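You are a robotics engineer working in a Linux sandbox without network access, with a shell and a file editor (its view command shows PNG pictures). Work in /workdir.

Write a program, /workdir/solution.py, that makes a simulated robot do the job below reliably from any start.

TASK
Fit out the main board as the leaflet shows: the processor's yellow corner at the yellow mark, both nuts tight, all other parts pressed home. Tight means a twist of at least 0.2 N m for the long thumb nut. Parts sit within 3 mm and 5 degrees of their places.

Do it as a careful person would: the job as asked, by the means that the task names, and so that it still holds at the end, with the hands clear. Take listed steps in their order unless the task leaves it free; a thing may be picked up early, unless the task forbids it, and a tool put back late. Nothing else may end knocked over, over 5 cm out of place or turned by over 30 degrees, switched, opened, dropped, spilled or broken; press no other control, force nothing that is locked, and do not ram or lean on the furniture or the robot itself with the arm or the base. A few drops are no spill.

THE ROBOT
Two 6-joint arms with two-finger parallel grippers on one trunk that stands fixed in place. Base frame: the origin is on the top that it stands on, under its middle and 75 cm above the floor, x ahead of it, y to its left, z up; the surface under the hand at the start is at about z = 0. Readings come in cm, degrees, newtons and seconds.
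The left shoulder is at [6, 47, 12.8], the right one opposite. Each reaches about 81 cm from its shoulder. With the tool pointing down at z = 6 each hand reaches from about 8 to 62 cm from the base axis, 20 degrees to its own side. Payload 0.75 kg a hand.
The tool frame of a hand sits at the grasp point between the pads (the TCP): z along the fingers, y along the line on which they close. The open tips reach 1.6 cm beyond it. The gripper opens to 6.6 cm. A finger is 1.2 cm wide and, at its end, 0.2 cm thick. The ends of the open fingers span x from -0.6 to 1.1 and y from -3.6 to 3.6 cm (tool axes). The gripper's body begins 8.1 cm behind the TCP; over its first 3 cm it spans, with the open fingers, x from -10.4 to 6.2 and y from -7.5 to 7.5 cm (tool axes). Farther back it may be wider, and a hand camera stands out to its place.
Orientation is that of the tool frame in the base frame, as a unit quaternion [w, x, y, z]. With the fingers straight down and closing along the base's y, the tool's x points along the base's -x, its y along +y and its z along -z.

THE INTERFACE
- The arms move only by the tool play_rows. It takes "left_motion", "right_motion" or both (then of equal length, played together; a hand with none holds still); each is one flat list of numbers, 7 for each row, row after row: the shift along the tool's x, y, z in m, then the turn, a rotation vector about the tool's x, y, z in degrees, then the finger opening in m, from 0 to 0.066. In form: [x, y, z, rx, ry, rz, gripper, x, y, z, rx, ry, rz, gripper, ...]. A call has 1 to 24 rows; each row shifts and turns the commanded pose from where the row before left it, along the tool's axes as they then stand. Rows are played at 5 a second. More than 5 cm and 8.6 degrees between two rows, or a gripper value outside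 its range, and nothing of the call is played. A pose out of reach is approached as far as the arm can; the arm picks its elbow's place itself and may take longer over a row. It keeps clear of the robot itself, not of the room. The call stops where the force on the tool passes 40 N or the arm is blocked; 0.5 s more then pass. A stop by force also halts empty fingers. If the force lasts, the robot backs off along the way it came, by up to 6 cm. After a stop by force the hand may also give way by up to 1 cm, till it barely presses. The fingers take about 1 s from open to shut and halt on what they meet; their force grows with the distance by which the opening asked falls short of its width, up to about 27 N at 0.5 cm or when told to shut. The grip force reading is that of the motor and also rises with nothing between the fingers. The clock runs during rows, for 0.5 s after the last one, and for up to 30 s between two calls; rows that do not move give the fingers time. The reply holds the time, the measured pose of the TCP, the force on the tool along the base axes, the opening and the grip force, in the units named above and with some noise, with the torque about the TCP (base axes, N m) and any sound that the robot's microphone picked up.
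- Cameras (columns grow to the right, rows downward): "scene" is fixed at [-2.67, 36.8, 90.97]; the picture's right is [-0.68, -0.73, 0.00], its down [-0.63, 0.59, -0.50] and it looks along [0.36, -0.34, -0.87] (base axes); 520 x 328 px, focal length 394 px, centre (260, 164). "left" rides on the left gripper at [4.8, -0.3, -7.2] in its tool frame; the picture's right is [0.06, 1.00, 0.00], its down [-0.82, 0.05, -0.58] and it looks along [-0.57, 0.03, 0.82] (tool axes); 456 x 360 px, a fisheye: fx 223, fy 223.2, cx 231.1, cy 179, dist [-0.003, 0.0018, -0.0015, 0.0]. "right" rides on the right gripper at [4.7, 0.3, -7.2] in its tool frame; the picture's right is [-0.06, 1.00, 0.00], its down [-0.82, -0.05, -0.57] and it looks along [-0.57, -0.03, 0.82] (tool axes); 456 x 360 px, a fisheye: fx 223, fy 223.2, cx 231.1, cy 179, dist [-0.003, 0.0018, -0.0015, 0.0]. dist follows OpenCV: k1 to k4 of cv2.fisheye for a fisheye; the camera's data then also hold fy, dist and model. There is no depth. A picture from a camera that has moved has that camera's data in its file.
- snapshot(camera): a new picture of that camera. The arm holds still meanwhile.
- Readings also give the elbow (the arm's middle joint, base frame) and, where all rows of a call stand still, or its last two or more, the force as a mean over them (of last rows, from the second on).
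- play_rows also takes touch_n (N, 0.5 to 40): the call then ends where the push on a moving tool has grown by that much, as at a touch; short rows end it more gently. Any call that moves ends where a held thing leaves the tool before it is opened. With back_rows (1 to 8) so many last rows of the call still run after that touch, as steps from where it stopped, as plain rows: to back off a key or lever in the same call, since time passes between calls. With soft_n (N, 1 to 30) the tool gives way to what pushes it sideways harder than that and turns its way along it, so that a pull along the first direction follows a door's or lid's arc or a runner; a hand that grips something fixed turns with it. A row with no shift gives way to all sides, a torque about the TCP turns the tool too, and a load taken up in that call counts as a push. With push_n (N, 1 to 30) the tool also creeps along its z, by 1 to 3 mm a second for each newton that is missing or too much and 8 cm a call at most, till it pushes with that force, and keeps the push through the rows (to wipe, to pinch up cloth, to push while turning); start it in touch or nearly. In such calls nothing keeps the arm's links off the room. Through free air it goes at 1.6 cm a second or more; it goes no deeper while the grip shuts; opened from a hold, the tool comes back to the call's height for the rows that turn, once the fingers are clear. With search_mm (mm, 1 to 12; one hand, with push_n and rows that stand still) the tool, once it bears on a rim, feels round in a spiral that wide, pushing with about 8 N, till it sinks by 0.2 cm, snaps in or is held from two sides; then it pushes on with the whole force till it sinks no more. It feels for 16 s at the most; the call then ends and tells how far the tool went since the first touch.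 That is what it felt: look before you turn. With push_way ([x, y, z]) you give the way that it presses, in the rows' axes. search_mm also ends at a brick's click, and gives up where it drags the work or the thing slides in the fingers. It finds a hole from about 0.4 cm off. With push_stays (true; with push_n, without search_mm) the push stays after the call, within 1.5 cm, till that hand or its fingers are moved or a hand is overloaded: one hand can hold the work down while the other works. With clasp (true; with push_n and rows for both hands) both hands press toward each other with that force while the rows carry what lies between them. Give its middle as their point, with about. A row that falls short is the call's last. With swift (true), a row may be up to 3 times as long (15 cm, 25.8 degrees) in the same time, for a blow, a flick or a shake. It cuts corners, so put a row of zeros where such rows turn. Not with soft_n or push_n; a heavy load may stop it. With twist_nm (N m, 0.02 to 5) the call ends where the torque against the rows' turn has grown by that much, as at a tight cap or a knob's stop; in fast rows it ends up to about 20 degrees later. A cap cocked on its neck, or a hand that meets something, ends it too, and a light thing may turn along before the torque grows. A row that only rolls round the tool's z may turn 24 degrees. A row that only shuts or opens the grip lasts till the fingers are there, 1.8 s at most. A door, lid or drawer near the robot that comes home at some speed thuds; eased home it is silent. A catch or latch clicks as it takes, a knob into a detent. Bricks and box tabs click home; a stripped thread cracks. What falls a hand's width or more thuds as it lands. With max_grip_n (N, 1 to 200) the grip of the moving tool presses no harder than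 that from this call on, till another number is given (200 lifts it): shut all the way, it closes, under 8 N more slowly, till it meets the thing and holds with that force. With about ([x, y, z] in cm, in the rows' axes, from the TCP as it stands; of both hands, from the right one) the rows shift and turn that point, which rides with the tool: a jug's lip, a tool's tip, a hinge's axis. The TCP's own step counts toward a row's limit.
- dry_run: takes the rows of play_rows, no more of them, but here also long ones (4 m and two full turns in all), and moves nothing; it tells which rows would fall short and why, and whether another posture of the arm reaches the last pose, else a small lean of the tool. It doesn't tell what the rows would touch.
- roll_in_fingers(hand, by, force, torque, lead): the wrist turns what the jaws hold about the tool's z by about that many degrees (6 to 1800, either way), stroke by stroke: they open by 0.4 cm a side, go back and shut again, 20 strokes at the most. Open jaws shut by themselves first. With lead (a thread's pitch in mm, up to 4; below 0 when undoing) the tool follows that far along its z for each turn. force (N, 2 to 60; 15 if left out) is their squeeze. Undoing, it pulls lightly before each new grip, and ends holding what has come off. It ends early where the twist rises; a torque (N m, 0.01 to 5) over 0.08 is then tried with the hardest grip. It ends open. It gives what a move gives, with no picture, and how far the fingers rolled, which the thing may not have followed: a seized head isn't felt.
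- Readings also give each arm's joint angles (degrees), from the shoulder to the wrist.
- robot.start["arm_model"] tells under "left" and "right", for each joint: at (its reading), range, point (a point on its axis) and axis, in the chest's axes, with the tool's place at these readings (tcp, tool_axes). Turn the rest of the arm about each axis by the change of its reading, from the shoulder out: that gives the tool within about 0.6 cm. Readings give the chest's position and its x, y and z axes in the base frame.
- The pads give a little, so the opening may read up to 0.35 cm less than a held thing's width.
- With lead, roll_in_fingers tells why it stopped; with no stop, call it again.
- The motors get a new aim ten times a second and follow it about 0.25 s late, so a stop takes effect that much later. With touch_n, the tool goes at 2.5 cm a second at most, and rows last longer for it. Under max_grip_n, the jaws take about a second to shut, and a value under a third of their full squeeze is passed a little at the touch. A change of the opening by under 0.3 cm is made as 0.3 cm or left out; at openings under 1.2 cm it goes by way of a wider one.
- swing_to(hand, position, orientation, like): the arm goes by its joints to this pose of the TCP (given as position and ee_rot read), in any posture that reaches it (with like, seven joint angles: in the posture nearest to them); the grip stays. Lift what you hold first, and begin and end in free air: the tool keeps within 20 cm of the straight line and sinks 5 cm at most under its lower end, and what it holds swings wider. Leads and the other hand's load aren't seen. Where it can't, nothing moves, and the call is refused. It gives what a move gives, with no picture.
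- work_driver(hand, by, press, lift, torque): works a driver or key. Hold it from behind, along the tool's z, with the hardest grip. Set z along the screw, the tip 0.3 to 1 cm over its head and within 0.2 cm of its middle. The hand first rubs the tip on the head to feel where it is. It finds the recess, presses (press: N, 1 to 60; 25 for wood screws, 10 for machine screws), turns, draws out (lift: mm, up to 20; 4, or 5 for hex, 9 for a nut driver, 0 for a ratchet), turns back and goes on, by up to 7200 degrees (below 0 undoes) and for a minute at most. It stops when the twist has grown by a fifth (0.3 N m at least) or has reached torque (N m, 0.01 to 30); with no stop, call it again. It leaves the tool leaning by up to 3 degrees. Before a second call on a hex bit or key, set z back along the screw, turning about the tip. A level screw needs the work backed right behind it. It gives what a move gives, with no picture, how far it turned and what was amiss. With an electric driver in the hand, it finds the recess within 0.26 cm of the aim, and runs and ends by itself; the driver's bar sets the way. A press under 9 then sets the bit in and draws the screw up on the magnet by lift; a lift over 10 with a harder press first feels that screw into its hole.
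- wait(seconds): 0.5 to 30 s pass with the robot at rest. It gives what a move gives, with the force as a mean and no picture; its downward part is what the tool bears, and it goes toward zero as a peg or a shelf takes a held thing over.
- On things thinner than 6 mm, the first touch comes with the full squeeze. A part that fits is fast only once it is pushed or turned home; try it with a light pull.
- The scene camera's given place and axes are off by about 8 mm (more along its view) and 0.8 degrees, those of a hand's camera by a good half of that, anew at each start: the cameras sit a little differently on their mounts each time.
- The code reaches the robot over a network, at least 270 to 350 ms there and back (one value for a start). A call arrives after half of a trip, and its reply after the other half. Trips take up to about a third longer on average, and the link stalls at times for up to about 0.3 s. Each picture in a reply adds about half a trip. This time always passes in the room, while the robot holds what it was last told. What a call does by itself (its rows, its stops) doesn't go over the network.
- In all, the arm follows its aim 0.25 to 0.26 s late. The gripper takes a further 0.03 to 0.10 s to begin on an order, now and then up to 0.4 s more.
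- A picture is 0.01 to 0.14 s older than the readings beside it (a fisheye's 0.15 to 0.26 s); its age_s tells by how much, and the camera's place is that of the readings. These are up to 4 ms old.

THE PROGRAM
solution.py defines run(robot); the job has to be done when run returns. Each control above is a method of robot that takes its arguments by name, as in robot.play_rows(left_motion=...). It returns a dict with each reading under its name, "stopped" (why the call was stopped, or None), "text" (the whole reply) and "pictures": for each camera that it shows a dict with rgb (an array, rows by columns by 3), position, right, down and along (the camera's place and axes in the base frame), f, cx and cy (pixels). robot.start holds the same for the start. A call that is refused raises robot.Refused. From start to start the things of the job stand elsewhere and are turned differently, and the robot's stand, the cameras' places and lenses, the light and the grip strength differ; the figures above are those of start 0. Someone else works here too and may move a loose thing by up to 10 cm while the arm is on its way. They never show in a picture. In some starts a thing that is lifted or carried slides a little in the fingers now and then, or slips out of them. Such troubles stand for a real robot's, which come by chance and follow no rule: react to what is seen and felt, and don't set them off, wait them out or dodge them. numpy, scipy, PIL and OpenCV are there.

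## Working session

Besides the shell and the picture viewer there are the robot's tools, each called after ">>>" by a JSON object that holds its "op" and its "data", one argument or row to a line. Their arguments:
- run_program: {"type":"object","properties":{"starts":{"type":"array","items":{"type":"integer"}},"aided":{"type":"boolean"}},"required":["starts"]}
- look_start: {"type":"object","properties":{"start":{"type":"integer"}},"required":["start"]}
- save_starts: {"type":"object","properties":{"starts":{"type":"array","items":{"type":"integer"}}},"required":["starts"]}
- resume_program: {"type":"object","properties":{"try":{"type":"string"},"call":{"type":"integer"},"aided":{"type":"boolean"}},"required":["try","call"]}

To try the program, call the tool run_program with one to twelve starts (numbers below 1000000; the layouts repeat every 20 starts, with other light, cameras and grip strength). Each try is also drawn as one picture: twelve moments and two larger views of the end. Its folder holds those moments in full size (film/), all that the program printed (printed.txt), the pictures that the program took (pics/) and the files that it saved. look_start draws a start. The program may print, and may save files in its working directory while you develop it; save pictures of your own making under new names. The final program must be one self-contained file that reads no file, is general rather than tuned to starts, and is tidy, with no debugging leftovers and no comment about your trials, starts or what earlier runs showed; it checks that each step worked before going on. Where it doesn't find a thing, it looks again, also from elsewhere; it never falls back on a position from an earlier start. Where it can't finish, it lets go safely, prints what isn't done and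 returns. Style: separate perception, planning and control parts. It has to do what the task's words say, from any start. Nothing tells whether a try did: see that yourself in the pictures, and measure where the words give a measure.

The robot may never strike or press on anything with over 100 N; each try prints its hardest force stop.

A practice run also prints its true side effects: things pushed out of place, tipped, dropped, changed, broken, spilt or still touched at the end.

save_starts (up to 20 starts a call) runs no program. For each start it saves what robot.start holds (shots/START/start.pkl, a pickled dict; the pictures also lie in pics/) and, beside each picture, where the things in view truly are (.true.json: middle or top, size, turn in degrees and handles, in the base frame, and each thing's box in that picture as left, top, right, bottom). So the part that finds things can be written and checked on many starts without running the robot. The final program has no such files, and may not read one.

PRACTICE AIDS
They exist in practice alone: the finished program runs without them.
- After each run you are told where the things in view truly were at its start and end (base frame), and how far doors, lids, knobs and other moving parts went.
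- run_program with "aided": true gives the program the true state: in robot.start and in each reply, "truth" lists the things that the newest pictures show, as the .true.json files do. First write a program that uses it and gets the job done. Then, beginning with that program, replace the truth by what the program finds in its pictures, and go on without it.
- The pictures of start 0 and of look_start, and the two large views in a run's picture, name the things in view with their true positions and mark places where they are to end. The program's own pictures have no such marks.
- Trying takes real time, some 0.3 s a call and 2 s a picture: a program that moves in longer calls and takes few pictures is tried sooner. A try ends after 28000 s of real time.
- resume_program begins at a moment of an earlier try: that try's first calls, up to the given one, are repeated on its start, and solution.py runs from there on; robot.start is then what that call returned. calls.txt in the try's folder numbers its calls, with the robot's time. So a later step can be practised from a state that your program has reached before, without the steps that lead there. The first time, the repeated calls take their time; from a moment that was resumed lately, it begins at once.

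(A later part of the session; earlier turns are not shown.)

```bash
cd /workdir/src; cat j_room.py k_grasps.py l_plan.py
```

```text
# ======================================================================================
# Planning: free space, routes and viewpoints
# ======================================================================================


def hand_points():
    """Points on the hand's skin: place with the fingers shut, the way each moves as they open, and its grade of margin."""
    rows = []
    for back in (0, 0.3, 0.6, 1.0, 1.5, 2.1, 2.8, 3.6, 4.6, 5.8, 7.0, 8.2, 9.2):
        x0, x1, y0, y1 = (np.interp(back, TIP[2] - FINGER[:, 0], FINGER[:, k]) for k in range(1, 5))
        grade = 1 + np.searchsorted([1.2, 3.0, 5.0], back)
        rows += [(x, s * y, TIP[2] - back, s, grade) for x in np.linspace(x0, x1, 5) for y in (y0, y1) for s in (-1, 1)]
    rows = np.array(rows + [(*point, 0, 5) for point in Solid(HAND_BODY, 2.4).points], np.float32)
    return rows[:, :3], rows[:, 3], rows[:, 4].astype(int)


HAND_POINTS, HAND_SIDES, HAND_GRADES = hand_points()


def skin(poses, openings):
    """The hand's points for an array of tool poses with their openings."""
    poses = poses.astype(np.float32)
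    points = HAND_POINTS @ np.swapaxes(poses[:, :3, :3], 1, 2) + poses[:, None, :3, 3]
    half = np.broadcast_to(openings, len(poses)).astype(np.float32) / 2
    return points + (half[:, None] * HAND_SIDES)[..., None] * poses[:, None, :3, 1]


class Room:
    """The heights of what is in the way, widened by several grades of margin."""

    MARGINS = np.array([0, 0.1, 0.2, 0.4, 0.7, 1.2, 1.8, 2.4])

    def __init__(self, scene, without=None):
        levels = [np.maximum(np.maximum(scene.heights(without), scene.clutter), scene.blanket)]
        for step in np.round(np.diff(self.MARGINS) / CELL).astype(int):
            levels.append(cv2.dilate(levels[-1], cv2.getStructuringElement(cv2.MORPH_ELLIPSE, (2 * step + 1,) * 2)))
        self.levels = np.array(levels)

    def gap(self, points, grades):
        """How high each point is above what lies within its margin."""
        return points[..., 2] - self.levels[(grades, *cell_of(points))]

    def hand_gap(self, poses, openings, wider=0):
        gaps = [(self.gap(skin(poses[k:k + 500], np.broadcast_to(openings, len(poses))[k:k + 500]), HAND_GRADES + wider)
                 - 0.6 * self.MARGINS[HAND_GRADES - 1]).min(1) for k in range(0, len(poses), 500)]
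        return np.concatenate(gaps + [[]])

    def in_sight(self, eyes, target, beyond):
        """Whether lines from the eyes to a target stay free till they are within a given distance of it."""
        lines = target + unit(eyes - target)[:, None] * np.linspace(beyond, beyond + 10, 40)[:, None]
        return self.gap(lines, 1).min(1) > 0


def between_postures(path, step=0.03):
    return np.vstack([np.linspace(a, b, 2 + int(np.abs((b - a) * [1, 1, 1, 0.5, 0.5, 0.25]).max() / step))[1:]
                      for a, b in zip(path, path[1:])])


def route(eyes, room, side, start, goal, opening, load=None):
    """Postures that lead from start to goal, with the arm raised at the shoulder as far as is needed.

    load: the points, in the tool's frame, of what the hand holds."""
    def gaps(postures):
        poses = eyes.tool(side, postures)
        gap = room.hand_gap(poses, opening, 2)
        if load is not None:
            gap = np.minimum(gap, room.gap(load @ np.swapaxes(poses[:, :3, :3], 1, 2) + poses[:, None, :3, 3], 4).min(1))
        return gap

    def lifts(q):
        raised = q - np.radians([0, 2, 4, 7, 11, 16, 23, 32])[:, None] * np.eye(6)[1]
        return list(raised[gaps(raised) > 1.0]) or [raised[-1]]

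    best, best_gap = None, -np.inf
    ups, downs = lifts(start), lifts(goal)
    for k in range(max(len(ups), len(downs))):
        up, down = ups[min(k, len(ups) - 1)], downs[min(k, len(downs) - 1)]
        gap = gaps(between_postures([up, down])).min()
        if gap > best_gap:
            best, best_gap = [up, down, goal], gap
        if gap > 1.0:
            break
    return best


def viewpoint(eyes, room, side, start, target, distance, taken, rng, steep=0.6, size=2.0):
    """A posture from which the hand's camera sees the target, near to start and from a way not yet taken, or None."""
    count, mount = 1500, eyes.calibration.mount(side)
    poses = np.tile(np.eye(4), (count, 1, 1))
    lean = Rotation.from_rotvec(np.c_[rng.normal(0, 0.45, (count, 2)), np.zeros(count)]).as_matrix()
    poses[:, :3, :3] = lean @ about(2, rng.uniform(-np.pi, np.pi, count)) @ DOWN
    sight = unit(np.c_[rng.uniform(-0.2, 0.2, count), rng.uniform(-0.4, -0.1, count), np.ones(count)]) @ mount[:3, :3].T
    ranges = distance * rng.uniform(0.95, 1.35, count)
    poses[:, :3, 3] = target - np.einsum("nij,nj->ni", poses[:, :3, :3], mount[:3, 3] + sight * ranges[:, None])
    postures, cameras = eyes.posture(side, poses), (poses @ mount)[:, :3, 3]
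    ways = unit(cameras - target)
    usable = np.flatnonzero((eyes.calibration.chains[side].margin(postures) > 4) & (ways[:, 2] > 0.35))
    usable = usable[(room.hand_gap(poses[usable], WIDEST, 2) > 1.2) & room.in_sight(cameras[usable], target, size)]
    if not len(usable):
        return None
    novelty = np.min([np.linalg.norm(ways - way, axis=1) for way in taken] + [np.full(count, 0.9)], axis=0)
    score = novelty + steep * ways[:, 2] - ranges / distance - 0.08 * np.abs(postures - start).max(1)
    return postures[usable[score[usable].argmax()]]
# ======================================================================================
# Planning: ways to hold a part
# ======================================================================================

LEEWAY = 0.8
NUT_GRIP = 2.75
NEAR_TIPS = HAND_GRADES <= 3
PAD = np.array([(x, 0, TIP[2] - back) for x in np.linspace(-0.05, 0.75, 5) for back in np.arange(0.05, 1.5, 0.15)])


@dataclass
class Grasps:
    """Poses of the tool in a part's frame, with the widths between the fingers and what each grasp costs."""
    poses: np.ndarray
    widths: np.ndarray
    costs: np.ndarray

    def __len__(self):
        return len(self.widths)

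    def __getitem__(self, index):
        return Grasps(self.poses[index], self.widths[index], self.costs[index])

    def openings(self):
        return np.minimum(self.widths + LEEWAY, WIDEST)

    def turned(self, symmetries):
        """These grasps for each of the part's symmetries, one after the other."""
        count = len(symmetries)
        return Grasps((symmetries[:, None] @ self.poses).reshape(-1, 4, 4), np.tile(self.widths, count), np.tile(self.costs, count))


def clearances(solid, points):
    return solid.clearance(points.reshape(-1, 3)).reshape(points.shape[:-1])


def pad_contact(solid, poses, widths):
    """The share of the worse pad that lies on the part."""
    pads = PAD + np.multiply.outer(np.outer(widths / 2 - 0.1, [-1, 1]), Y)[:, :, None]
    points = np.einsum("nij,nspj->nspi", poses[:, :3, :3], pads) + poses[:, None, None, :3, 3]
    return (clearances(solid, points) < 0.03).mean(2).min(1)


@functools.cache
def grasps_of(kind):
    rows = []
    for (middle, axis, width), sign, degrees, bite in itertools.product(kind.grips, (-1, 1), range(0, 360, 15), (0, 0.25, 0.55, 0.9)):
        along = turn(axis, degrees) @ (Y if abs(axis[2]) > 0.9 else -Z)
        R = np.c_[np.cross(sign * axis, along), sign * axis, along]
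        rows.append((pose(R, middle + bite * along - R @ TIP), width))
    poses, widths = (np.array(column) for column in zip(*rows))
    contact = pad_contact(kind.solid, poses, widths)
    free = (clearances(kind.solid, skin(poses, widths + 0.2)) - 0.6 * (HAND_GRADES == 5)).min(1) > 0.07
    costs = 0.25 / (contact + 0.1)
    if kind.rolls() and kind is not NUT:
        sight = unit(TIP - CAMERA_PLACE) @ np.swapaxes(poses[:, :3, :3], 1, 2)
        costs += 1.5 * (sight[:, 2] < -0.7) * (poses[:, 2, 2] > -0.95)
    return Grasps(poses, widths, costs)[free & (contact > 0.07)]


def slips_off(kind, grasps, ways):
    """Whether the opened fingers come off the part without touching it, along the given ways in its frame."""
    points = skin(grasps.poses, grasps.openings())[:, NEAR_TIPS]
    ways = np.broadcast_to(ways, (len(grasps), 3))[:, None]
    return np.min([clearances(kind.solid, points + d * ways).min(1) for d in (0.25, 0.5, 0.8, 1.2, 1.8, 2.6)], axis=0) > 0.12


def hand_balls(grasps):
    """Middles of balls that cover the hand, in the part's frame, and their radii."""
    rows = []
    for back in (0.35, 1.1, 2.0, 3.1, 4.5, 6.2, 8.2):
        x0, x1, y0, y1 = (np.interp(back, TIP[2] - FINGER[:, 0], FINGER[:, k]) for k in range(1, 5))
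        rows += [((x0 + x1) / 2, s * (y0 + y1) / 2, TIP[2] - back, s, 0.55 * (x1 - x0)) for s in (-1, 1)]
    rows += [(0, y, -9, 0, 3.4) for y in (-5.5, 0, 5.5)] + [(0, 0, z, 0, 4.5) for z in (-14, -20)]
    rows = np.array(rows + [(5.3, 0, -8.5, 0, 2), (-9, 0, -12, 0, 3.6), (-5.5, 0, -12.5, 0, 3)], np.float32)
    local = rows[:, :3] + np.outer(grasps.widths / 2 + 0.4, rows[:, 3])[..., None] * Y
    return (local @ np.swapaxes(grasps.poses[:, :3, :3], 1, 2) + grasps.poses[:, None, :3, 3]).astype(np.float32), rows[:, 4]


def hands_gap(first, second):
    """How far apart two hands stay, for pairs of grasps on one part."""
    (a, radii), (b, _) = hand_balls(first), hand_balls(second)
    squares = (a ** 2).sum(2)[:, :, None] + (b ** 2).sum(2)[:, None] - 2 * a @ np.swapaxes(b, 1, 2)
    return (np.sqrt(np.maximum(squares, 0)) - 1.1 * (radii[:, None] + radii)).min((1, 2))
# ======================================================================================
# Planning: from where a part lies to its seat
# ======================================================================================


def other(side):
    return SIDES[1 - SIDES.index(side)]


def free_spots(room, radius):
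    """Level, open places to set a part down on: the best one of each of a few zones."""
    heights, step = room.levels[0, ::5, ::5], 5 * CELL
    x, y = np.meshgrid(*(CORNER[k] + step * np.arange(heights.shape[k]) for k in (0, 1)), indexing="ij")

    def highest(image, reach):
        return cv2.dilate(image, cv2.getStructuringElement(cv2.MORPH_ELLIPSE, (2 * round(reach / step) + 1,) * 2))

    tops = room.levels[3, ::5, ::5]
    level = (highest(tops, radius + 0.5) + highest(-heights, radius + 1.0) < 0.05) & (heights < MAT_TOP + 0.05)
    crowd = sum(np.clip(highest(tops, reach) - heights - 0.5 * (reach - 2), 0, 3) / reach for reach in (2.5, 4, 6, 9))
    spots = []
    for x0, y0 in ((-20, 0), (-17, 20), (-17, -20), (2, 24), (2, -24)):
        score = np.where(level, crowd + 0.04 * np.hypot(x - x0, y - y0), np.inf)
        best = np.unravel_index(score.argmin(), score.shape)
        spots += [np.array([x[best], y[best], heights[best]])] if score[best] < 2 else []
    return spots


@dataclass
class Move:
    """What to do next: the action, the pose of the part for it, and the hand and grasp that take it there or over."""
    cost: float
    action: str
    site: np.ndarray
    side: str
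    grasp: Grasps


class Planner:
    """Finds the cheapest way to a part's seat: straight there, or with changes of grasp on the table or between the hands."""

    STAGING, HANDOVER = 2.0, 3.0

    def __init__(self, eyes, scene, part, seat, whim):
        """whim gives random extra costs, so that a new attempt need not repeat a failed one."""
        self.eyes, self.kind, self.room = eyes, part.kind, Room(scene, part)
        self.seat, self.symmetries, self.grasps = seat, part.kind.symmetries(), grasps_of(part.kind)
        self.own = {side: self.grasps.costs + whim(len(self.grasps)) for side in SIDES}
        self.values = {side: self.own[side] + self.seat_costs(side, self.grasps).min(0) for side in SIDES}
        self.stages, self.takers = [], None

    def site_costs(self, side, sites, grasps):
        """What it costs to grip or let go at sites that are tilted alike, by site, symmetry and grasp."""
        turned, up, chain = grasps.turned(self.symmetries), sites[0][2, :3], self.eyes.calibration.chains[side]
        costs = np.full((len(sites), len(turned)), np.inf)
        askew = 0.72 if len(sites) == 1 else 0.14 if self.kind.rolls() else 0.25
        usable = np.flatnonzero((turned.poses[:, :3, 2] @ up < -0.45) & (np.abs(turned.poses[:, :3, 1] @ up) < askew))
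        usable = usable[slips_off(self.kind, turned[usable], up)] if len(usable) else usable
        tools = np.asarray(sites)[:, None] @ turned.poses[usable]
        margin = np.minimum(*(chain.margin(self.eyes.posture(side, shift(height * Z) @ tools)) for height in (0, 3)))
        i, j = np.nonzero(margin > 1)
        gap = self.room.hand_gap(tools[i, j], turned.openings()[usable[j]])
        i, j, gap = i[gap > 0], j[gap > 0], gap[gap > 0]
        gap = np.minimum(gap, self.room.hand_gap(tools[i, j], turned.widths[usable[j]]))
        cramped = self.room.hand_gap(tools[i, j], turned.openings()[usable[j]], 1) < 0
        lean = np.arccos(-tools[i, j, 2, 2].clip(-1, 1)) ** 2 + 4 * tools[i, j, 2, 1] ** 2
        cost = 1.5 * np.exp(-margin[i, j] / 7) + 0.8 * (1 - gap / 0.2).clip(0) + 0.7 * cramped + 0.4 * lean
        costs[i, usable[j]] = np.where(gap > 0, cost, np.inf)
        return costs.reshape(len(sites), len(self.symmetries), len(grasps))

    def seat_costs(self, side, grasps):
        """What it costs to put the part in, by symmetry and grasp. Pressing does the last of the way."""
        lean = np.degrees(np.arccos(-grasps.poses[:, 2, 2].clip(-1, 1)))
        tips = grasps.poses[:, :3, :3] @ TIP + grasps.poses[:, :3, 3]
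        costs = 1.0 * (lean / 45) ** 2 + 0.3 * np.linalg.norm(tips[:, :2], axis=1) + 4 * grasps.poses[:, 2, 1] ** 2
        if self.kind is NUT:
            costs = np.where((lean < 8) & (grasps.widths > 2), costs, np.inf)
        deep, shallow = (self.site_costs(side, [shift(lift * Z) @ self.seat], grasps)[0] for lift in (0.0, 0.25))
        return costs + np.minimum(deep, shallow + 0.4)

    def meetings(self, side, givers):
        """Costs and poses of the part for handing it over in the air, by giver and taker."""
        takers, first = self.takers, SIDES.index(side)
        cosine = givers.poses[:, :3, 2] @ takers.poses[:, :3, 2].T
        costs, sites = np.full(cosine.shape, np.inf), np.zeros(cosine.shape + (4, 4), np.float32)
        i, j = np.nonzero((cosine < 0.3) & (cosine > -0.6) & slips_off(self.kind, givers, -givers.poses[:, :3, 2])[:, None])
        gap = np.concatenate([hands_gap(givers[i[k:k + 2000]], takers[j[k:k + 2000]]) for k in range(0, len(i), 2000)] + [[]])
        i, j, gap = i[gap > 0.1], j[gap > 0.1], gap[gap > 0.1]
        a, b = givers.poses[i, :3, 2], takers.poses[j, :3, 2]
        up, left = -unit(a + b), unit(b - a) * (1 - 2 * first)
        axes = np.stack([np.cross(left, up), left, up], 1)
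        for pitch, roll in itertools.product((0, -25), (0, -18, 18)):
            M = np.tile(np.eye(4), (len(i), 1, 1))
            M[:, :3, :3] = turn(Y, pitch) @ turn(X, roll) @ axes
            M[:, :3, 3] = np.array([28, 0, 19]) - M[:, :3, :3] @ self.kind.middle()
            M = self.eyes.calibration.base() @ M
            margin = np.minimum(*(self.eyes.calibration.chains[s].margin(self.eyes.posture(s, M @ G))
                                  for s, G in ((side, givers.poses[i]), (other(side), takers.poses[j]))))
            cost = np.where(margin > 10, self.HANDOVER + 3 * np.exp(-margin / 10) + (1 - gap / 0.8).clip(0), np.inf)
            better = cost < costs[i, j]
            costs[i[better], j[better]], sites[i[better], j[better]] = cost[better], M[better]
        return costs, sites

    def widen(self):
        """Takes changes of grasp into the reckoning."""
        kind, grasps = self.kind, self.grasps
        spots = free_spots(self.room, np.linalg.norm(kind.solid.high - kind.middle()))
        for rest in kind.rests if spots else []:
            sites = np.array([shift(spot) @ pose(turn(Z, yaw)) @ rest for spot in spots
                              for yaw in range(0, 360 // (kind.turns if abs(rest[2, 2]) > 0.99 else 1), 45)])
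            self.stages.append((sites, self.STAGING + (0.15 / kind.firmness(rest[:3, :3])) ** 2 * (not kind.rolls()), None))
        tables = [{side: self.site_costs(side, sites, grasps).min(1) for side in SIDES} for sites, _, _ in self.stages]
        square = np.abs(grasps.poses[:, :3, 2]).max(1) > 0.99
        self.taking = np.flatnonzero(square & slips_off(kind, grasps, -grasps.poses[:, :3, 2]) & (grasps.costs < 1.5))
        some = self.symmetries[::max(1, kind.turns // 4)]
        self.takers, self.taking = grasps[self.taking].turned(some), np.tile(self.taking, len(some))
        pairs = {side: self.meetings(side, grasps)[0] for side in SIDES}
        for _ in range(3):
            self.stages = [(sites, cost, np.min([(table[s] + self.values[s]).min(1) for s in SIDES], axis=0))
                           for (sites, cost, _), table in zip(self.stages, tables)]
            for side in SIDES:
                ways = [(table[side] + onward[:, None]).min(0) + cost for (_, cost, onward), table in zip(self.stages, tables)]
                ways.append((pairs[side] + self.values[other(side)][self.taking]).min(1, initial=np.inf))
                self.values[side] = np.minimum(self.values[side], self.own[side] + np.min(ways, axis=0))

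    def best(self, moves, good):
        """The cheapest of the moves that a function lists, looking at changes of grasp only if none is good."""
        move = min(moves(), key=lambda m: m.cost)
        if move.cost > good and self.takers is None:
            self.widen()
            move = min(moves(), key=lambda m: m.cost)
        return move if np.isfinite(move.cost) else None

    def pick(self, site):
        """How to take up the part where it lies."""
        tables = {side: self.site_costs(side, [site], self.grasps)[0] for side in SIDES}

        def moves():
            for side in SIDES:
                total = tables[side] + self.values[side]
                s, g = np.unravel_index(total.argmin(), total.shape)
                yield Move(total[s, g], "pick", site @ self.symmetries[s], side, self.grasps[[g]])

        return self.best(moves, 5.0)

    def fasten(self):
        """How to reach the part in its seat: round a nut's head, or with the shut fingertips on the top of any other."""
        nut, poses = self.kind is NUT, []
        for yaw, lean in itertools.product(range(0, 360, 15), (0,) if nut else (0, -15, 15, -30, 30)):
            R = turn(Z, yaw) @ DOWN @ turn(Y, lean)
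            lowest = TIP - 0.5 * np.sign(R[2, 0].round(3)) * X
            poses.append(pose(R, (NUT_GRIP if nut else self.kind.solid.high[2]) * Z - R @ lowest))
        touches = Grasps(np.array(poses), np.full(len(poses), 2.4 * nut), np.zeros(len(poses)))
        costs = np.array([self.site_costs(side, [self.seat], touches)[0, 0] for side in SIDES])
        s, t = np.unravel_index(costs.argmin(), costs.shape)
        return Move(costs[s, t], "fasten", self.seat, SIDES[s], touches[[t]]) if np.isfinite(costs[s, t]) else None

    def onward(self, side, grasp, misses):
        """What to do with the part when it is held so, and has missed its seat so often."""
        def moves():
            costs = self.seat_costs(side, grasp)[:, 0] + misses ** 2
            yield Move(costs.min(), "seat", self.seat @ self.symmetries[costs.argmin()], side, grasp)
            for sites, cost, values in self.stages:
                total = self.site_costs(side, sites, grasp)[..., 0] + values[:, None] + cost
                k, s = np.unravel_index(total.argmin(), total.shape)
                yield Move(total[k, s], "stage", sites[k] @ self.symmetries[s], side, grasp)
            if self.takers is not None and len(self.takers):
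                costs, sites = self.meetings(side, grasp)
                total = costs[0] + self.values[other(side)][self.taking]
                k = total.argmin()
                yield Move(total[k], "hand over", sites[0, k].astype(float), other(side), self.takers[[k]])

        return self.best(moves, 4.5)
```

```bash
cd /workdir/src; cat p_arm.py q_worker.py
```

```text
# ======================================================================================
# Control: one arm
# ======================================================================================


class Trouble(Exception):
    """A step did not work out."""


class Arm:
    """Drives one arm through postures, allowing for the joints' sag and for the slack that their friction leaves."""

    LEVER = np.array([50, 50, 35, 20, 20, 5])
    STIFFNESS = np.array([300, 300, 260, 100, 90, 10])
    SAG = np.radians([0, 0.158, 0.135, 0.7, 0.5, 0])

    def __init__(self, robot, side, chain):
        self.robot, self.side, self.chain = robot, side, chain
        self.snapped = False
        self.read(robot.start)
        self.aim, self.bias, self.extra, self.way = self.q.copy(), np.zeros(6), np.zeros(6), np.zeros(6)
        self.opening = WIDEST

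    def read(self, reply):
        self.reply = reply
        self.q = self.chain.inverse(read_pose(reply, self.side))
        self.width = reply[self.side + "_width"]
        for sound in re.findall("snap|pop", reply["text"].partition("heard")[2]):
            self.snapped = sound == "snap"

    def slack(self, q):
        return np.radians([0.1, 0.13 + 0.1 * self.chain.load(q)[1], 0.38, 0.12, 0.14, 0.15])

    def neutral(self, q):
        """The aim that holds a posture with no joint about to slip."""
        return q + self.bias - self.SAG * self.chain.load(q)

    def rows(self, aims, still):
        rows, last = [], self.chain.forward(self.aim)
        for M in self.chain.forward(np.reshape(aims, (-1, 6))):
            step, last = inv(last) @ M, M
            rows.append(np.round([*step[:3, 3] / 100, *np.degrees(rotvec(step)), self.opening / 100], 8))
        return rows + [[0, 0, 0, 0, 0, 0, self.opening / 100]] * still

    def play(self, aims, still=1, **options):
        """Plays one row for each aim; tells whether all of them ran."""
        rows = self.rows(aims, still)
        for first in range(0, len(rows), 24):
            motion = [float(value) for row in rows[first:first + 24] for value in row]
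            self.read(self.robot.play_rows(**{self.side + "_motion": motion}, **options))
            if self.reply["stopped"] or "out of reach" in self.reply["text"]:
                self.aim = self.q.copy()
                return False
        self.aim = np.array(aims[-1]) if len(aims) else self.aim
        return True

    def follow(self, path, pace=3.5, **options):
        """Moves through the postures of a path, at no more than pace cm a row, and learns from how far it fell short."""
        start, slack = self.q.copy(), self.slack(path[-1])
        joint, way, leads = start, np.zeros(6), []
        postures = between_postures([start] + list(path), 0.004)
        for q in postures:
            moved = np.abs(q - joint) * self.LEVER > 0.03
            way, joint = np.where(moved, np.sign(q - joint), way), np.where(moved, q, joint)
            self.extra = self.extra * ((way == self.way) | (way == 0))
            leads.append(np.where(way * (q - joint) > 0, 0, joint - q) + way * (slack + self.extra))
        aims, last, chosen = between_postures([self.aim, *(self.neutral(postures) + leads)], 0.006), self.chain.forward(self.aim), []
        for k, M in enumerate(self.chain.forward(aims)[:-1]):
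            if np.linalg.norm(M[:3, 3] - last[:3, 3]) > pace or angle(inv(last) @ M) > min(6.5, 3 * pace + 1):
                chosen, last = chosen + [k], M
        if not self.play(aims[chosen + [-1]], **options):
            return False
        short, far = np.clip(path[-1] - self.q, -0.02, 0.02) * (way != 0), np.abs(path[-1] - start) > 0.03
        self.bias += 0.3 * short * far
        self.extra = np.clip(self.extra + np.where(far, 0.4, 0.6) * way * short, -0.6 * slack, 0.012)
        self.way = np.where(way != 0, way, self.way)
        return True

    def relax(self):
        """Commands the present pose outright: the arm stops bearing on anything, and its aim is known again."""
        self.aim = self.neutral(self.q)
        M = self.chain.forward(self.aim)
        x, y, z, w = Rotation.from_matrix(M[:3, :3]).as_quat().tolist()
        self.read(self.robot.swing_to(hand=self.side, position=M[:3, 3].tolist(), orientation=[w, x, y, z],
                                      like=self.reply[self.side + "_joint angles"]))

    def grip(self, opening):
        self.opening = opening
        self.play([], 2)

    def give(self, force):
        """How far the joints' aims must lead for the tool to push down with a force, and how far that takes its aim."""
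        J = (self.chain.forward(self.q + 1e-4 * np.eye(6))[:, :3, 3] - self.chain.forward(self.q)[:3, 3]).T / 1e-4
        lead = -force * J[2] / 100 / self.STIFFNESS
        return lead, J @ lead

    def seek(self, radius):
        """Lowers what the hand holds and feels round for a hole, leaning against the outward slide of the soft joints."""
        way = unit(self.give(9)[1] - 0.4 * Z) @ self.chain.forward(self.q)[:3, :3]
        self.play([], 4, push_n=9, push_way=way.tolist(), search_mm=radius)
        if not self.reply["stopped"]:
            self.relax()

    def bear(self, goal, force):
        """Heads for a posture, pushes straight down there and eases off again."""
        lead, rest = self.give(force)[0], self.neutral(goal)
        loaded = rest + lead + 0.5 * np.sign(lead) * self.slack(goal)
        self.play([*np.linspace(self.aim, rest, 3)[1:], *np.linspace(rest, loaded, 5)[1:], loaded, loaded, loaded, rest])

    def twist(self, postures, torque):
        """Gives the fingers time, then goes through postures; tells whether the twist rose to the torque on the way."""
        aims = self.neutral(postures)
        return not self.play([aims[0]] * 3 + list(aims[1:]), twist_nm=torque) and "torque grew" in self.reply["text"]

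    def torque(self):
        """The twist that the hand puts on what it holds, about the tool's z."""
        return -self.chain.forward(self.q)[:3, 2] @ self.reply[self.side + "_ft_torque"]
# ======================================================================================
# Control: looking and moving
# ======================================================================================

SURVEY = {"left": [(0, 4), (0, 2), (13, 4), (13, 18), (12, 31), (-2, 32), (-2, 19), (-18, 31), (-19, 17), (-19, 3)],
          "right": [(0, -5), (0, -4), (13, -12), (12, -29), (1, -32), (0, -19), (-13, -25), (-19, -7)]}


class Body:
    """Both arms with their cameras. One arm works at a time, while the other waits at its own side."""

    def __init__(self, robot):
        start = robot.start
        chains = {side: Chain(start["arm_model"][side], np.array(start["chest position"])) for side in SIDES}
        self.robot, self.eyes, self.scene = robot, Eyes(start, chains), Scene()
        self.arms = {side: Arm(robot, side, chains[side]) for side in SIDES}
        self.rests = {side: chains[side].inverse(pose(turn(Z, -s * 30) @ DOWN, (30, s * 33, 24))) for side, s in zip(SIDES, (1, -1))}
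        self.rng = np.random.default_rng(0)
        self.hold = None

    def tool(self, side):
        return self.eyes.tool(side, self.arms[side].q)

    def picture(self, side):
        return self.robot.snapshot(camera=side)["pictures"][side]

    def look(self, side):
        if self.hold:
            self.hold.part.pose = self.hold.carried(self.tool(self.hold.side))
        return self.eyes.develop(side, self.picture(side), self.arms[side].width, self.scene.bodies() + [self.hand(other(side))])

    def hand(self, side):
        return Solid(HAND_BODY + finger_pieces(self.arms[side].width), 100), self.tool(side)

    def holds(self, side):
        return self.hold is not None and self.hold.side == side

    def room(self):
        return Room(self.scene, self.hold and self.hold.part)

    def swing(self, side, goal):
        arm, load = self.arms[side], None
        if self.holds(side):
            load = self.hold.carried(np.eye(4))
            load = apply(load, looks_of(self.hold.part.kind).outline + self.hold.part.kind.middle())
        if not arm.follow(route(self.eyes, self.room(), side, arm.q, goal, max(arm.opening, arm.width), load)):
            raise Trouble("the arm was stopped on its way")

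    def park(self, side):
        if np.abs(self.arms[side].q - self.rests[side]).max() > 0.1:
            self.swing(side, self.rests[side])

    def travel(self, side, goal):
        """Takes one arm to a posture, after the other has made way."""
        self.park(other(side))
        self.swing(side, goal)

    def glide(self, side, M, pace=1.5, **options):
        """Moves the tool straight to a pose."""
        now = self.tool(side)
        count = 1 + int(max(np.linalg.norm(M[:3, 3] - now[:3, 3]) / 0.7, angle(inv(now) @ M) / 4))
        path = self.eyes.posture(side, np.array([blend(now, M, s) for s in np.linspace(0, 1, count + 1)[1:]]))
        if not np.isfinite(path).all():
            raise Trouble("the place is out of reach")
        if not self.arms[side].follow(path, pace, **options):
            raise Trouble("the hand was stopped")

    def trim(self, side, grip, goal, joints=(3, 4)):
        """Takes up the last error of a frame, in which the tool has the pose grip, with the wrist and perhaps the elbow.

        The wrist alone corrects only sideways; the shoulder's friction makes it too coarse for such steps."""
        arm, joints = self.arms[side], list(joints)
        weights = np.array([1, 1, 2 in joints, 2, 2, 2])
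        errors = weights * [difference(goal, M @ inv(grip)) for M in self.eyes.tool(side, arm.q + 1e-3 * np.eye(7, 6)[joints + [6]])]
        step = np.linalg.lstsq((errors[-1] - errors[:-1]).T / 1e-3, errors[-1], rcond=None)[0]
        if not arm.follow([arm.q + step @ np.eye(6)[joints]], 0.3):
            raise Trouble("the hand was stopped")

    def steer(self, side, postures, point, places):
        """The postures with the wrist turned so that a point of the tool is over the given places."""
        def ground(q):
            return (self.eyes.tool(side, q) @ [*point, 1])[..., :2]

        slopes = (ground(postures[0] + 1e-3 * np.eye(6)[3:5]) - ground(postures[0])) / 1e-3
        return postures + (places - ground(postures)) @ np.linalg.solve(slopes, np.eye(6)[3:5])

    def approach(self, side, M, stops, way=Z):
        """Moves in on a pose by steps that end so far before it, each taking up the error that the last one left."""
        for k, distance in enumerate(stops):
            left = (self.tool(side)[:3, 3] - M[:3, 3]) @ way
            if left > distance + 0.08:
                self.glide(side, shift(distance * way) @ M, 1.0 if k == 0 else 0.4)

    def rise(self, side, height):
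        """Lifts the tool straight up, as far as the arm reaches."""
        M, chain = self.tool(side), self.arms[side].chain
        while height > 1 and chain.margin(self.eyes.posture(side, shift(height * Z) @ M)) < -0.5:
            height -= 0.5
        self.glide(side, shift(height * Z) @ M, 0.8)

    def find_kit(self):
        for side in SIDES:
            self.eyes.see_fingers(side, self.robot.start["pictures"][side], self.arms[side].width)
            self.arms[side].relax()
        self.arms["right"].follow([self.rests["right"]])
        arm = self.arms["left"]
        for x, y in ((34, 8), (30, 18), (30, -2), (38, 0), (26, 8)):
            arm.follow([arm.chain.inverse(pose(turn(Y, 15) @ DOWN, (x, y, 19)))])
            picture = self.picture("left")
            if self.eyes.find_stand("left", picture, arm.width):
                self.eyes.develop("left", picture, arm.width, [])
                return
        raise Trouble("the board is not to be seen")

    def survey(self):
        """Views of the whole work place. Each picture is developed anew once all of them have taught the calibration."""
        room, taken = self.room(), []
        for side in SIDES:
            ways = []
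            for x, y in SURVEY[side]:
                target, arm = np.array([x, y, 2.0]), self.arms[side]
                goal = viewpoint(self.eyes, room, side, arm.q, target, 21, ways[-2:], self.rng, 1.6, 9)
                if goal is not None:
                    self.travel(side, goal)
                    picture = self.picture(side)
                    view = self.eyes.develop(side, picture, arm.width, self.scene.bodies())
                    ways.append(unit(view.pose[:3, 3] - target))
                    taken.append((side, picture, arm.width, self.scene.bodies(), not view.located))
        return [self.eyes.develop(*shot) for shot in taken]

    def close_views(self, place, count, distance):
        """Views of a place from different sides, taken by the nearer hand as far as it can."""
        views, room = [], self.room()
        sides = SIDES if apply(inv(self.eyes.calibration.base()), place)[1] > 0 else SIDES[::-1]
        for _ in range(count):
            ways = [unit(view.pose[:3, 3] - place) for view in views]
            for side in sides:
                goal = viewpoint(self.eyes, room, side, self.arms[side].q, place, distance, ways, self.rng)
                if goal is not None:
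                    self.arms[side].opening = WIDEST
                    self.travel(side, goal)
                    views.append(self.look(side))
                    break
        return views

    def locate(self, part):
        """Makes sure of where a part is: looks round its last known place, and failing that everywhere."""
        views = list(part.views)
        for attempt in range(4):
            if part.sure or (part.pose is not None and attempt > 1):
                return
            if part.place is None or (attempt == 2 and part.pose is None):
                views = self.survey()
            else:
                views += self.close_views(part.place, 2, 19 if part.pose is None else 13)
            part.pose = None
            find_parts(self.scene, [part], views, self.rng)
        if part.pose is None:
            raise Trouble("the part is not to be found")
```

```bash
cd /workdir/src; cat r_skills.py s_fitting.py t_job.py
```

```text
# ======================================================================================
# Control: handling the parts
# ======================================================================================

HOVER = 3.0


class Hands(Body):
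    """Takes parts up, sets them down and hands them over."""

    def close_on(self, side, part, grasp):
        arm, tool = self.arms[side], self.tool(side)
        arm.grip(0.0)
        if not -0.45 < arm.width - grasp.widths[0] < 0.25:
            arm.grip(grasp.openings()[0])
            raise Trouble("the fingers did not meet the part as they should")
        return Hold(side, part, grasp, tool)

    def still_holds(self):
        hold = self.hold
        return self.arms[hold.side].width > max(hold.grasp.widths[0] - 0.6, 0.25)

    def see_held(self):
        hold = self.hold
        if not self.still_holds():
            raise Trouble("the part has left the fingers")
        view = self.look(hold.side)
        return hold.update(self.scene, view, self.tool(hold.side))

    def see_resting(self, side, part):
        """Checks with a new picture that a part is where it is thought to be."""
        view = self.look(side)
        if not confirm(self.scene, part, view):
            part.lose()
            part.views = [view]
            raise Trouble("the part is not where it should be")

    def pick(self, part, move):
        side, grasp = move.side, move.grasp
        part.pose = move.site
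        target = part.pose @ grasp.poses[0]
        openings = np.minimum(grasp.widths[0] + np.array([1.8, 1.3, LEEWAY]), WIDEST)
        fits = self.room().hand_gap(np.array([target] * 3), openings, 1) > 0
        self.arms[side].opening = openings[fits.argmax() if fits.any() else -1]
        self.travel(side, self.eyes.posture(side, shift(HOVER * Z) @ target))
        self.see_resting(side, part)
        if np.linalg.norm((part.pose - move.site)[:3] @ grasp.poses[0] @ [*TIP, 1]) > 0.35 or angle(inv(part.pose) @ move.site) > 8:
            return
        part.doubt()
        self.approach(side, part.pose @ grasp.poses[0], (1.3, 0.45, 0, 0))
        self.hold, part.fast = self.close_on(side, part, grasp), False
        self.rise(side, HOVER)
        self.see_held()

    def release(self):
        hold, self.hold = self.hold, None
        hold.part.pose = hold.carried(self.tool(hold.side))
        hold.part.doubt()
        self.arms[hold.side].grip(hold.grasp.openings()[0])

    def hover_over(self, site, height):
        hold = self.hold
        self.travel(hold.side, self.eyes.posture(hold.side, shift(height * Z) @ hold.tool_for(site)))
        self.see_held()

    def stage(self, site):
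        hold = self.hold
        self.hover_over(site, 2.2)
        self.approach(hold.side, hold.tool_for(site), (0.8, 0.25, -0.1))
        self.release()
        self.rise(hold.side, HOVER)
        self.see_resting(hold.side, hold.part)

    def hand_over(self, move):
        hold, taker, grasp = self.hold, move.side, move.grasp
        part, giver = hold.part, hold.side
        self.travel(giver, self.eyes.posture(giver, hold.tool_for(move.site)))
        self.see_held()
        target = part.pose @ grasp.poses[0]
        back = -target[:3, 2]
        self.arms[taker].opening = min(grasp.widths[0] + 1.2, WIDEST)
        self.swing(taker, self.eyes.posture(taker, shift(7 * back) @ target))
        self.approach(taker, target, (3.5,), back)
        view = self.look(taker)
        fit = fit_pose([view], part.kind.solid, part.pose, surroundings(self.scene, part) + [self.hand(giver)], spread(0.15, 1.5))
        part.pose = fit.pose if fit.support > 0.4 else part.pose
        self.approach(taker, part.pose @ grasp.poses[0], (1.5, 0.5, 0), back)
        try:
            self.hold = self.close_on(taker, part, grasp)
            self.arms[giver].grip(hold.grasp.openings()[0])
        finally:
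            empty = other(self.hold.side)
            self.glide(empty, self.tool(empty) @ shift(-6 * Z))
        self.see_held()

    def recover(self):
        """Brings the hands into free air and settles what they hold."""
        hold = self.hold
        if hold and not self.still_holds():
            hold.part.pose = hold.carried(self.tool(hold.side))
            hold.part.lose()
            self.hold = None
        for side, arm in self.arms.items():
            if not self.holds(side) and arm.opening < arm.width - 0.3:
                arm.grip(min(arm.width + LEEWAY, WIDEST))
            if self.room().hand_gap(self.tool(side)[None], arm.width, 2)[0] < 1 or self.holds(side):
                self.rise(side, 2.0)
        if self.hold:
            self.see_held()
# ======================================================================================
# Control: putting the parts in
# ======================================================================================

NUT_OPENING, SEATED, TIGHT = 3.3, 0.2, 0.32


class Fitter(Hands):
    """Lays, presses and screws parts into their seats."""

    def offset(self, site):
        """Where the held part's foot is, counted from its seat."""
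        return self.hold.carried(self.tool(self.hold.side))[:3, 3] - site[:3, 3]

    def line_up(self, site, height):
        """Lowers the held part till its foot is centred at a height over its seat."""
        hold = self.hold
        self.approach(hold.side, hold.tool_for(site), (height + 0.5, height))
        for _ in range(3):
            if np.linalg.norm(self.offset(site)[:2]) > 0.05:
                self.trim(hold.side, hold.grasp.poses[0], site)

    def lay_in(self, site):
        """Lowers a loose-fitting part between its guides, as far as the fingers can go."""
        hold = self.hold
        lifts = np.arange(0.05, 0.4, 0.05)
        tools = np.array([shift(lift * Z) @ hold.tool_for(site) for lift in lifts])
        lowest = lifts[np.argmax(np.r_[self.room().hand_gap(tools[:-1], hold.grasp.widths[0]), 0] >= 0)]
        self.line_up(site, hold.part.kind.entry + 0.2)
        self.approach(hold.side, hold.tool_for(site), (lowest - 0.05,))

    def wriggle(self, site):
        """Lowers the held part past its socket's rim, so that it bears lightly there, while the wrist leads its foot round in a spiral."""
        hold = self.hold
        share = np.linspace(0, 1, 73)[1:]
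        heights = np.interp(share, (0, 0.3, 1), hold.part.kind.entry + np.array([self.offset(site)[2] - hold.part.kind.entry, -0.4, -0.75]))
        radii = np.interp(share, (0, 0.15, 0.85, 1), (0, 0.03, 0.28, 0))
        places = site[:2, 3] + radii[:, None] * np.c_[np.cos(28 * share), np.sin(28 * share)]
        postures = self.eyes.posture(hold.side, np.array([shift(height * Z) for height in heights]) @ hold.tool_for(site))
        if not self.arms[hold.side].follow(self.steer(hold.side, postures, inv(hold.grasp.poses[0])[:3, 3], places), 0.1):
            raise Trouble("the hand was stopped")

    def has_entered(self, site):
        self.see_held()
        offset = self.offset(site)
        return offset[2] < self.hold.part.kind.entry - 0.2 and np.linalg.norm(offset[:2]) < 0.3

    def feel_in(self, site):
        """Feels the held part into its socket, and pushes it on till it snaps home."""
        hold = self.hold
        kind, arm = hold.part.kind, self.arms[hold.side]
        arm.snapped = False
        self.line_up(site, kind.entry + 0.3)
        self.wriggle(site)
        if not (arm.snapped or self.has_entered(site)):
            arm.seek(3)
            if not (arm.snapped or self.has_entered(site)):
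                hold.misses += 1
                raise Trouble("the part did not find its socket")
        for force in kind.forces:
            if not arm.snapped:
                arm.bear(self.eyes.posture(hold.side, hold.tool_for(site)), force)
        hold.part.fast = arm.snapped

    def put_in(self, site):
        hold = self.hold
        side, part = hold.side, hold.part
        self.hover_over(site, part.kind.entry + 1.5)
        if part.kind is PROCESSOR:
            self.lay_in(site)
        else:
            self.feel_in(site)
        if part.kind is NUT:
            self.screw_on(side, part, site)
        else:
            self.release()
        self.rise(side, HOVER)
        self.see_resting(side, part)

    def fasten(self, part, move):
        """Screws or presses home a part that stands loose in its socket."""
        side, arm, target = move.side, self.arms[move.side], move.site @ move.grasp.poses[0]
        arm.opening = NUT_OPENING if part.kind is NUT else 0.0
        self.travel(side, self.eyes.posture(side, shift(HOVER * Z) @ target))
        self.see_resting(side, part)
        part.doubt()
        if part.kind is NUT:
            self.approach(side, target, (2.0, 1.0, 0.3))
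            self.screw_on(side, part, move.site)
        else:
            arm.snapped, height = False, part.pose[2, 3] - move.site[2, 3]
            self.approach(side, target, (height + 0.7, height + 0.15))
            self.trim(side, shift(-TIP), target @ shift(TIP))
            for force in part.kind.forces + (part.kind.forces[-1] + 6,):
                if not arm.snapped:
                    arm.bear(self.eyes.posture(side, target), force)
            part.fast = arm.snapped
        self.rise(side, HOVER)
        self.see_resting(side, part)

    def straddle(self, side, site):
        """Sets the open fingers round the nut's head, with their tips just above the heat sink."""
        for _ in range(6):
            tips = self.tool(side) @ shift(TIP)
            goal = pose(between(tips[:3, 2], -Z) @ tips[:3, :3], site[:3, 3] + NUT_GRIP * Z)
            error = difference(tips, goal)
            if np.linalg.norm(error[:2]) > 0.5:
                self.rise(side, 2.0)
                self.approach(side, goal @ shift(-TIP), (1.6, 0.6))
            elif abs(error[2]) > 0.5 or np.linalg.norm(error[3:]) > 0.035:
                self.glide(side, goal @ shift(-TIP), 0.4)
            elif abs(error[2]) > 0.2:
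                self.trim(side, shift(-TIP), goal, (2, 3, 4))
            else:
                return

    def orbit(self, side, site, end):
        """Postures that turn the last joint to an angle, while the middle of the fingertips stays over the site."""
        q = self.arms[side].q
        return self.steer(side, np.linspace(q, np.r_[q[:5], end], 2 + int(abs(end - q[5]) / 0.14)), TIP, site[:2, 3])

    def tighten(self, side, site):
        """Turns the gripped nut on in small steps, since a stop on torque springs back; tells whether it bears the full twist."""
        arm = self.arms[side]
        for _ in range(16):
            if arm.q[5] > arm.chain.high[5] - 0.15 or not arm.play([arm.neutral(self.orbit(side, site, arm.q[5] + 0.1)[-1])], 3):
                break
            if arm.torque() > TIGHT:
                return True
        return False

    def screw_on(self, side, part, site):
        """Turns a nut, which the hand holds or straddles, stroke by stroke till it is tight."""
        arm = self.arms[side]
        part.pose = site
        part.doubt()
        for _ in range(12):
            if not self.hold:
                self.straddle(side, site)
            arm.twist(self.orbit(side, site, arm.chain.low[5] + 0.15), SEATED)
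            if not self.hold:
                self.straddle(side, site)
            self.hold, arm.opening = None, 0.0
            part.fast = arm.twist(self.orbit(side, site, arm.chain.high[5] - 0.15), SEATED) and self.tighten(side, site)
            if arm.width < 1.9 or part.fast:
                break
            arm.opening = NUT_OPENING
            arm.play([arm.neutral(arm.q)], 2)
        arm.grip(NUT_OPENING)
# ======================================================================================
# The job
# ======================================================================================


def is_near(part, seat, aside, above):
    """Whether a part stands the right way round and no farther than that from its seat."""
    offset = part.middle() - apply(seat, part.kind.middle())
    return np.linalg.norm(offset[:2]) < aside and offset[2] < above and \
        any(angle(inv(seat @ S) @ part.pose) < 12 for S in part.kind.symmetries())


def is_home(part, seat):
    if part.kind in (PROCESSOR, SINK):
        return is_near(part, seat, 0.2, 0.2)
    return part.fast and is_near(part, seat, 0.45, 0.4)


class Job(Fitter):
    """Works through the leaflet."""

    SETBACKS = 12

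    def explore(self):
        self.find_kit()
        views = self.survey()
        self.scene.map_ground(views, self.eyes.calibration.base())
        find_parts(self.scene, self.scene.parts, views, self.rng)

    def bring_home(self, part, seat, setbacks):
        planner, pressed = None, False
        for _ in range(12):
            hold = self.hold
            if not hold:
                self.locate(part)
                if is_home(part, seat):
                    return
            planner = planner or Planner(self.eyes, self.scene, part, seat, lambda n: self.rng.uniform(0, 0.4 * setbacks, n))
            if hold:
                move = planner.onward(hold.side, hold.grasp, hold.misses)
            elif is_near(part, seat, 0.3, part.kind.entry) and (part.kind is NUT or (part.kind.forces and not pressed)):
                move, pressed = planner.fasten(), True
            else:
                move = planner.pick(part.pose)
            if move is None:
                raise Trouble("there is no way to its seat")
            if move.action == "pick":
                self.pick(part, move)
            elif move.action == "stage":
                self.stage(move.site)
            elif move.action == "hand over":
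                self.hand_over(move)
            elif move.action == "seat":
                self.put_in(move.site)
                pressed = False
            else:
                self.fasten(part, move)
        raise Trouble("the part does not get nearer to its seat")

    def install(self, name, kind, seat):
        """Does one step, trying again after a setback; tells whether it is done."""
        part = min((p for p in self.scene.parts if p.kind is kind and p.step is None), key=lambda p: (p.pose is None, not p.sure))
        for setbacks in range(self.SETBACKS):
            try:
                if setbacks:
                    self.recover()
                self.bring_home(part, seat, setbacks)
                part.pose, part.step = seat, name
                return True
            except Trouble as trouble:
                print(f"{name}: {trouble}")
        return False
```

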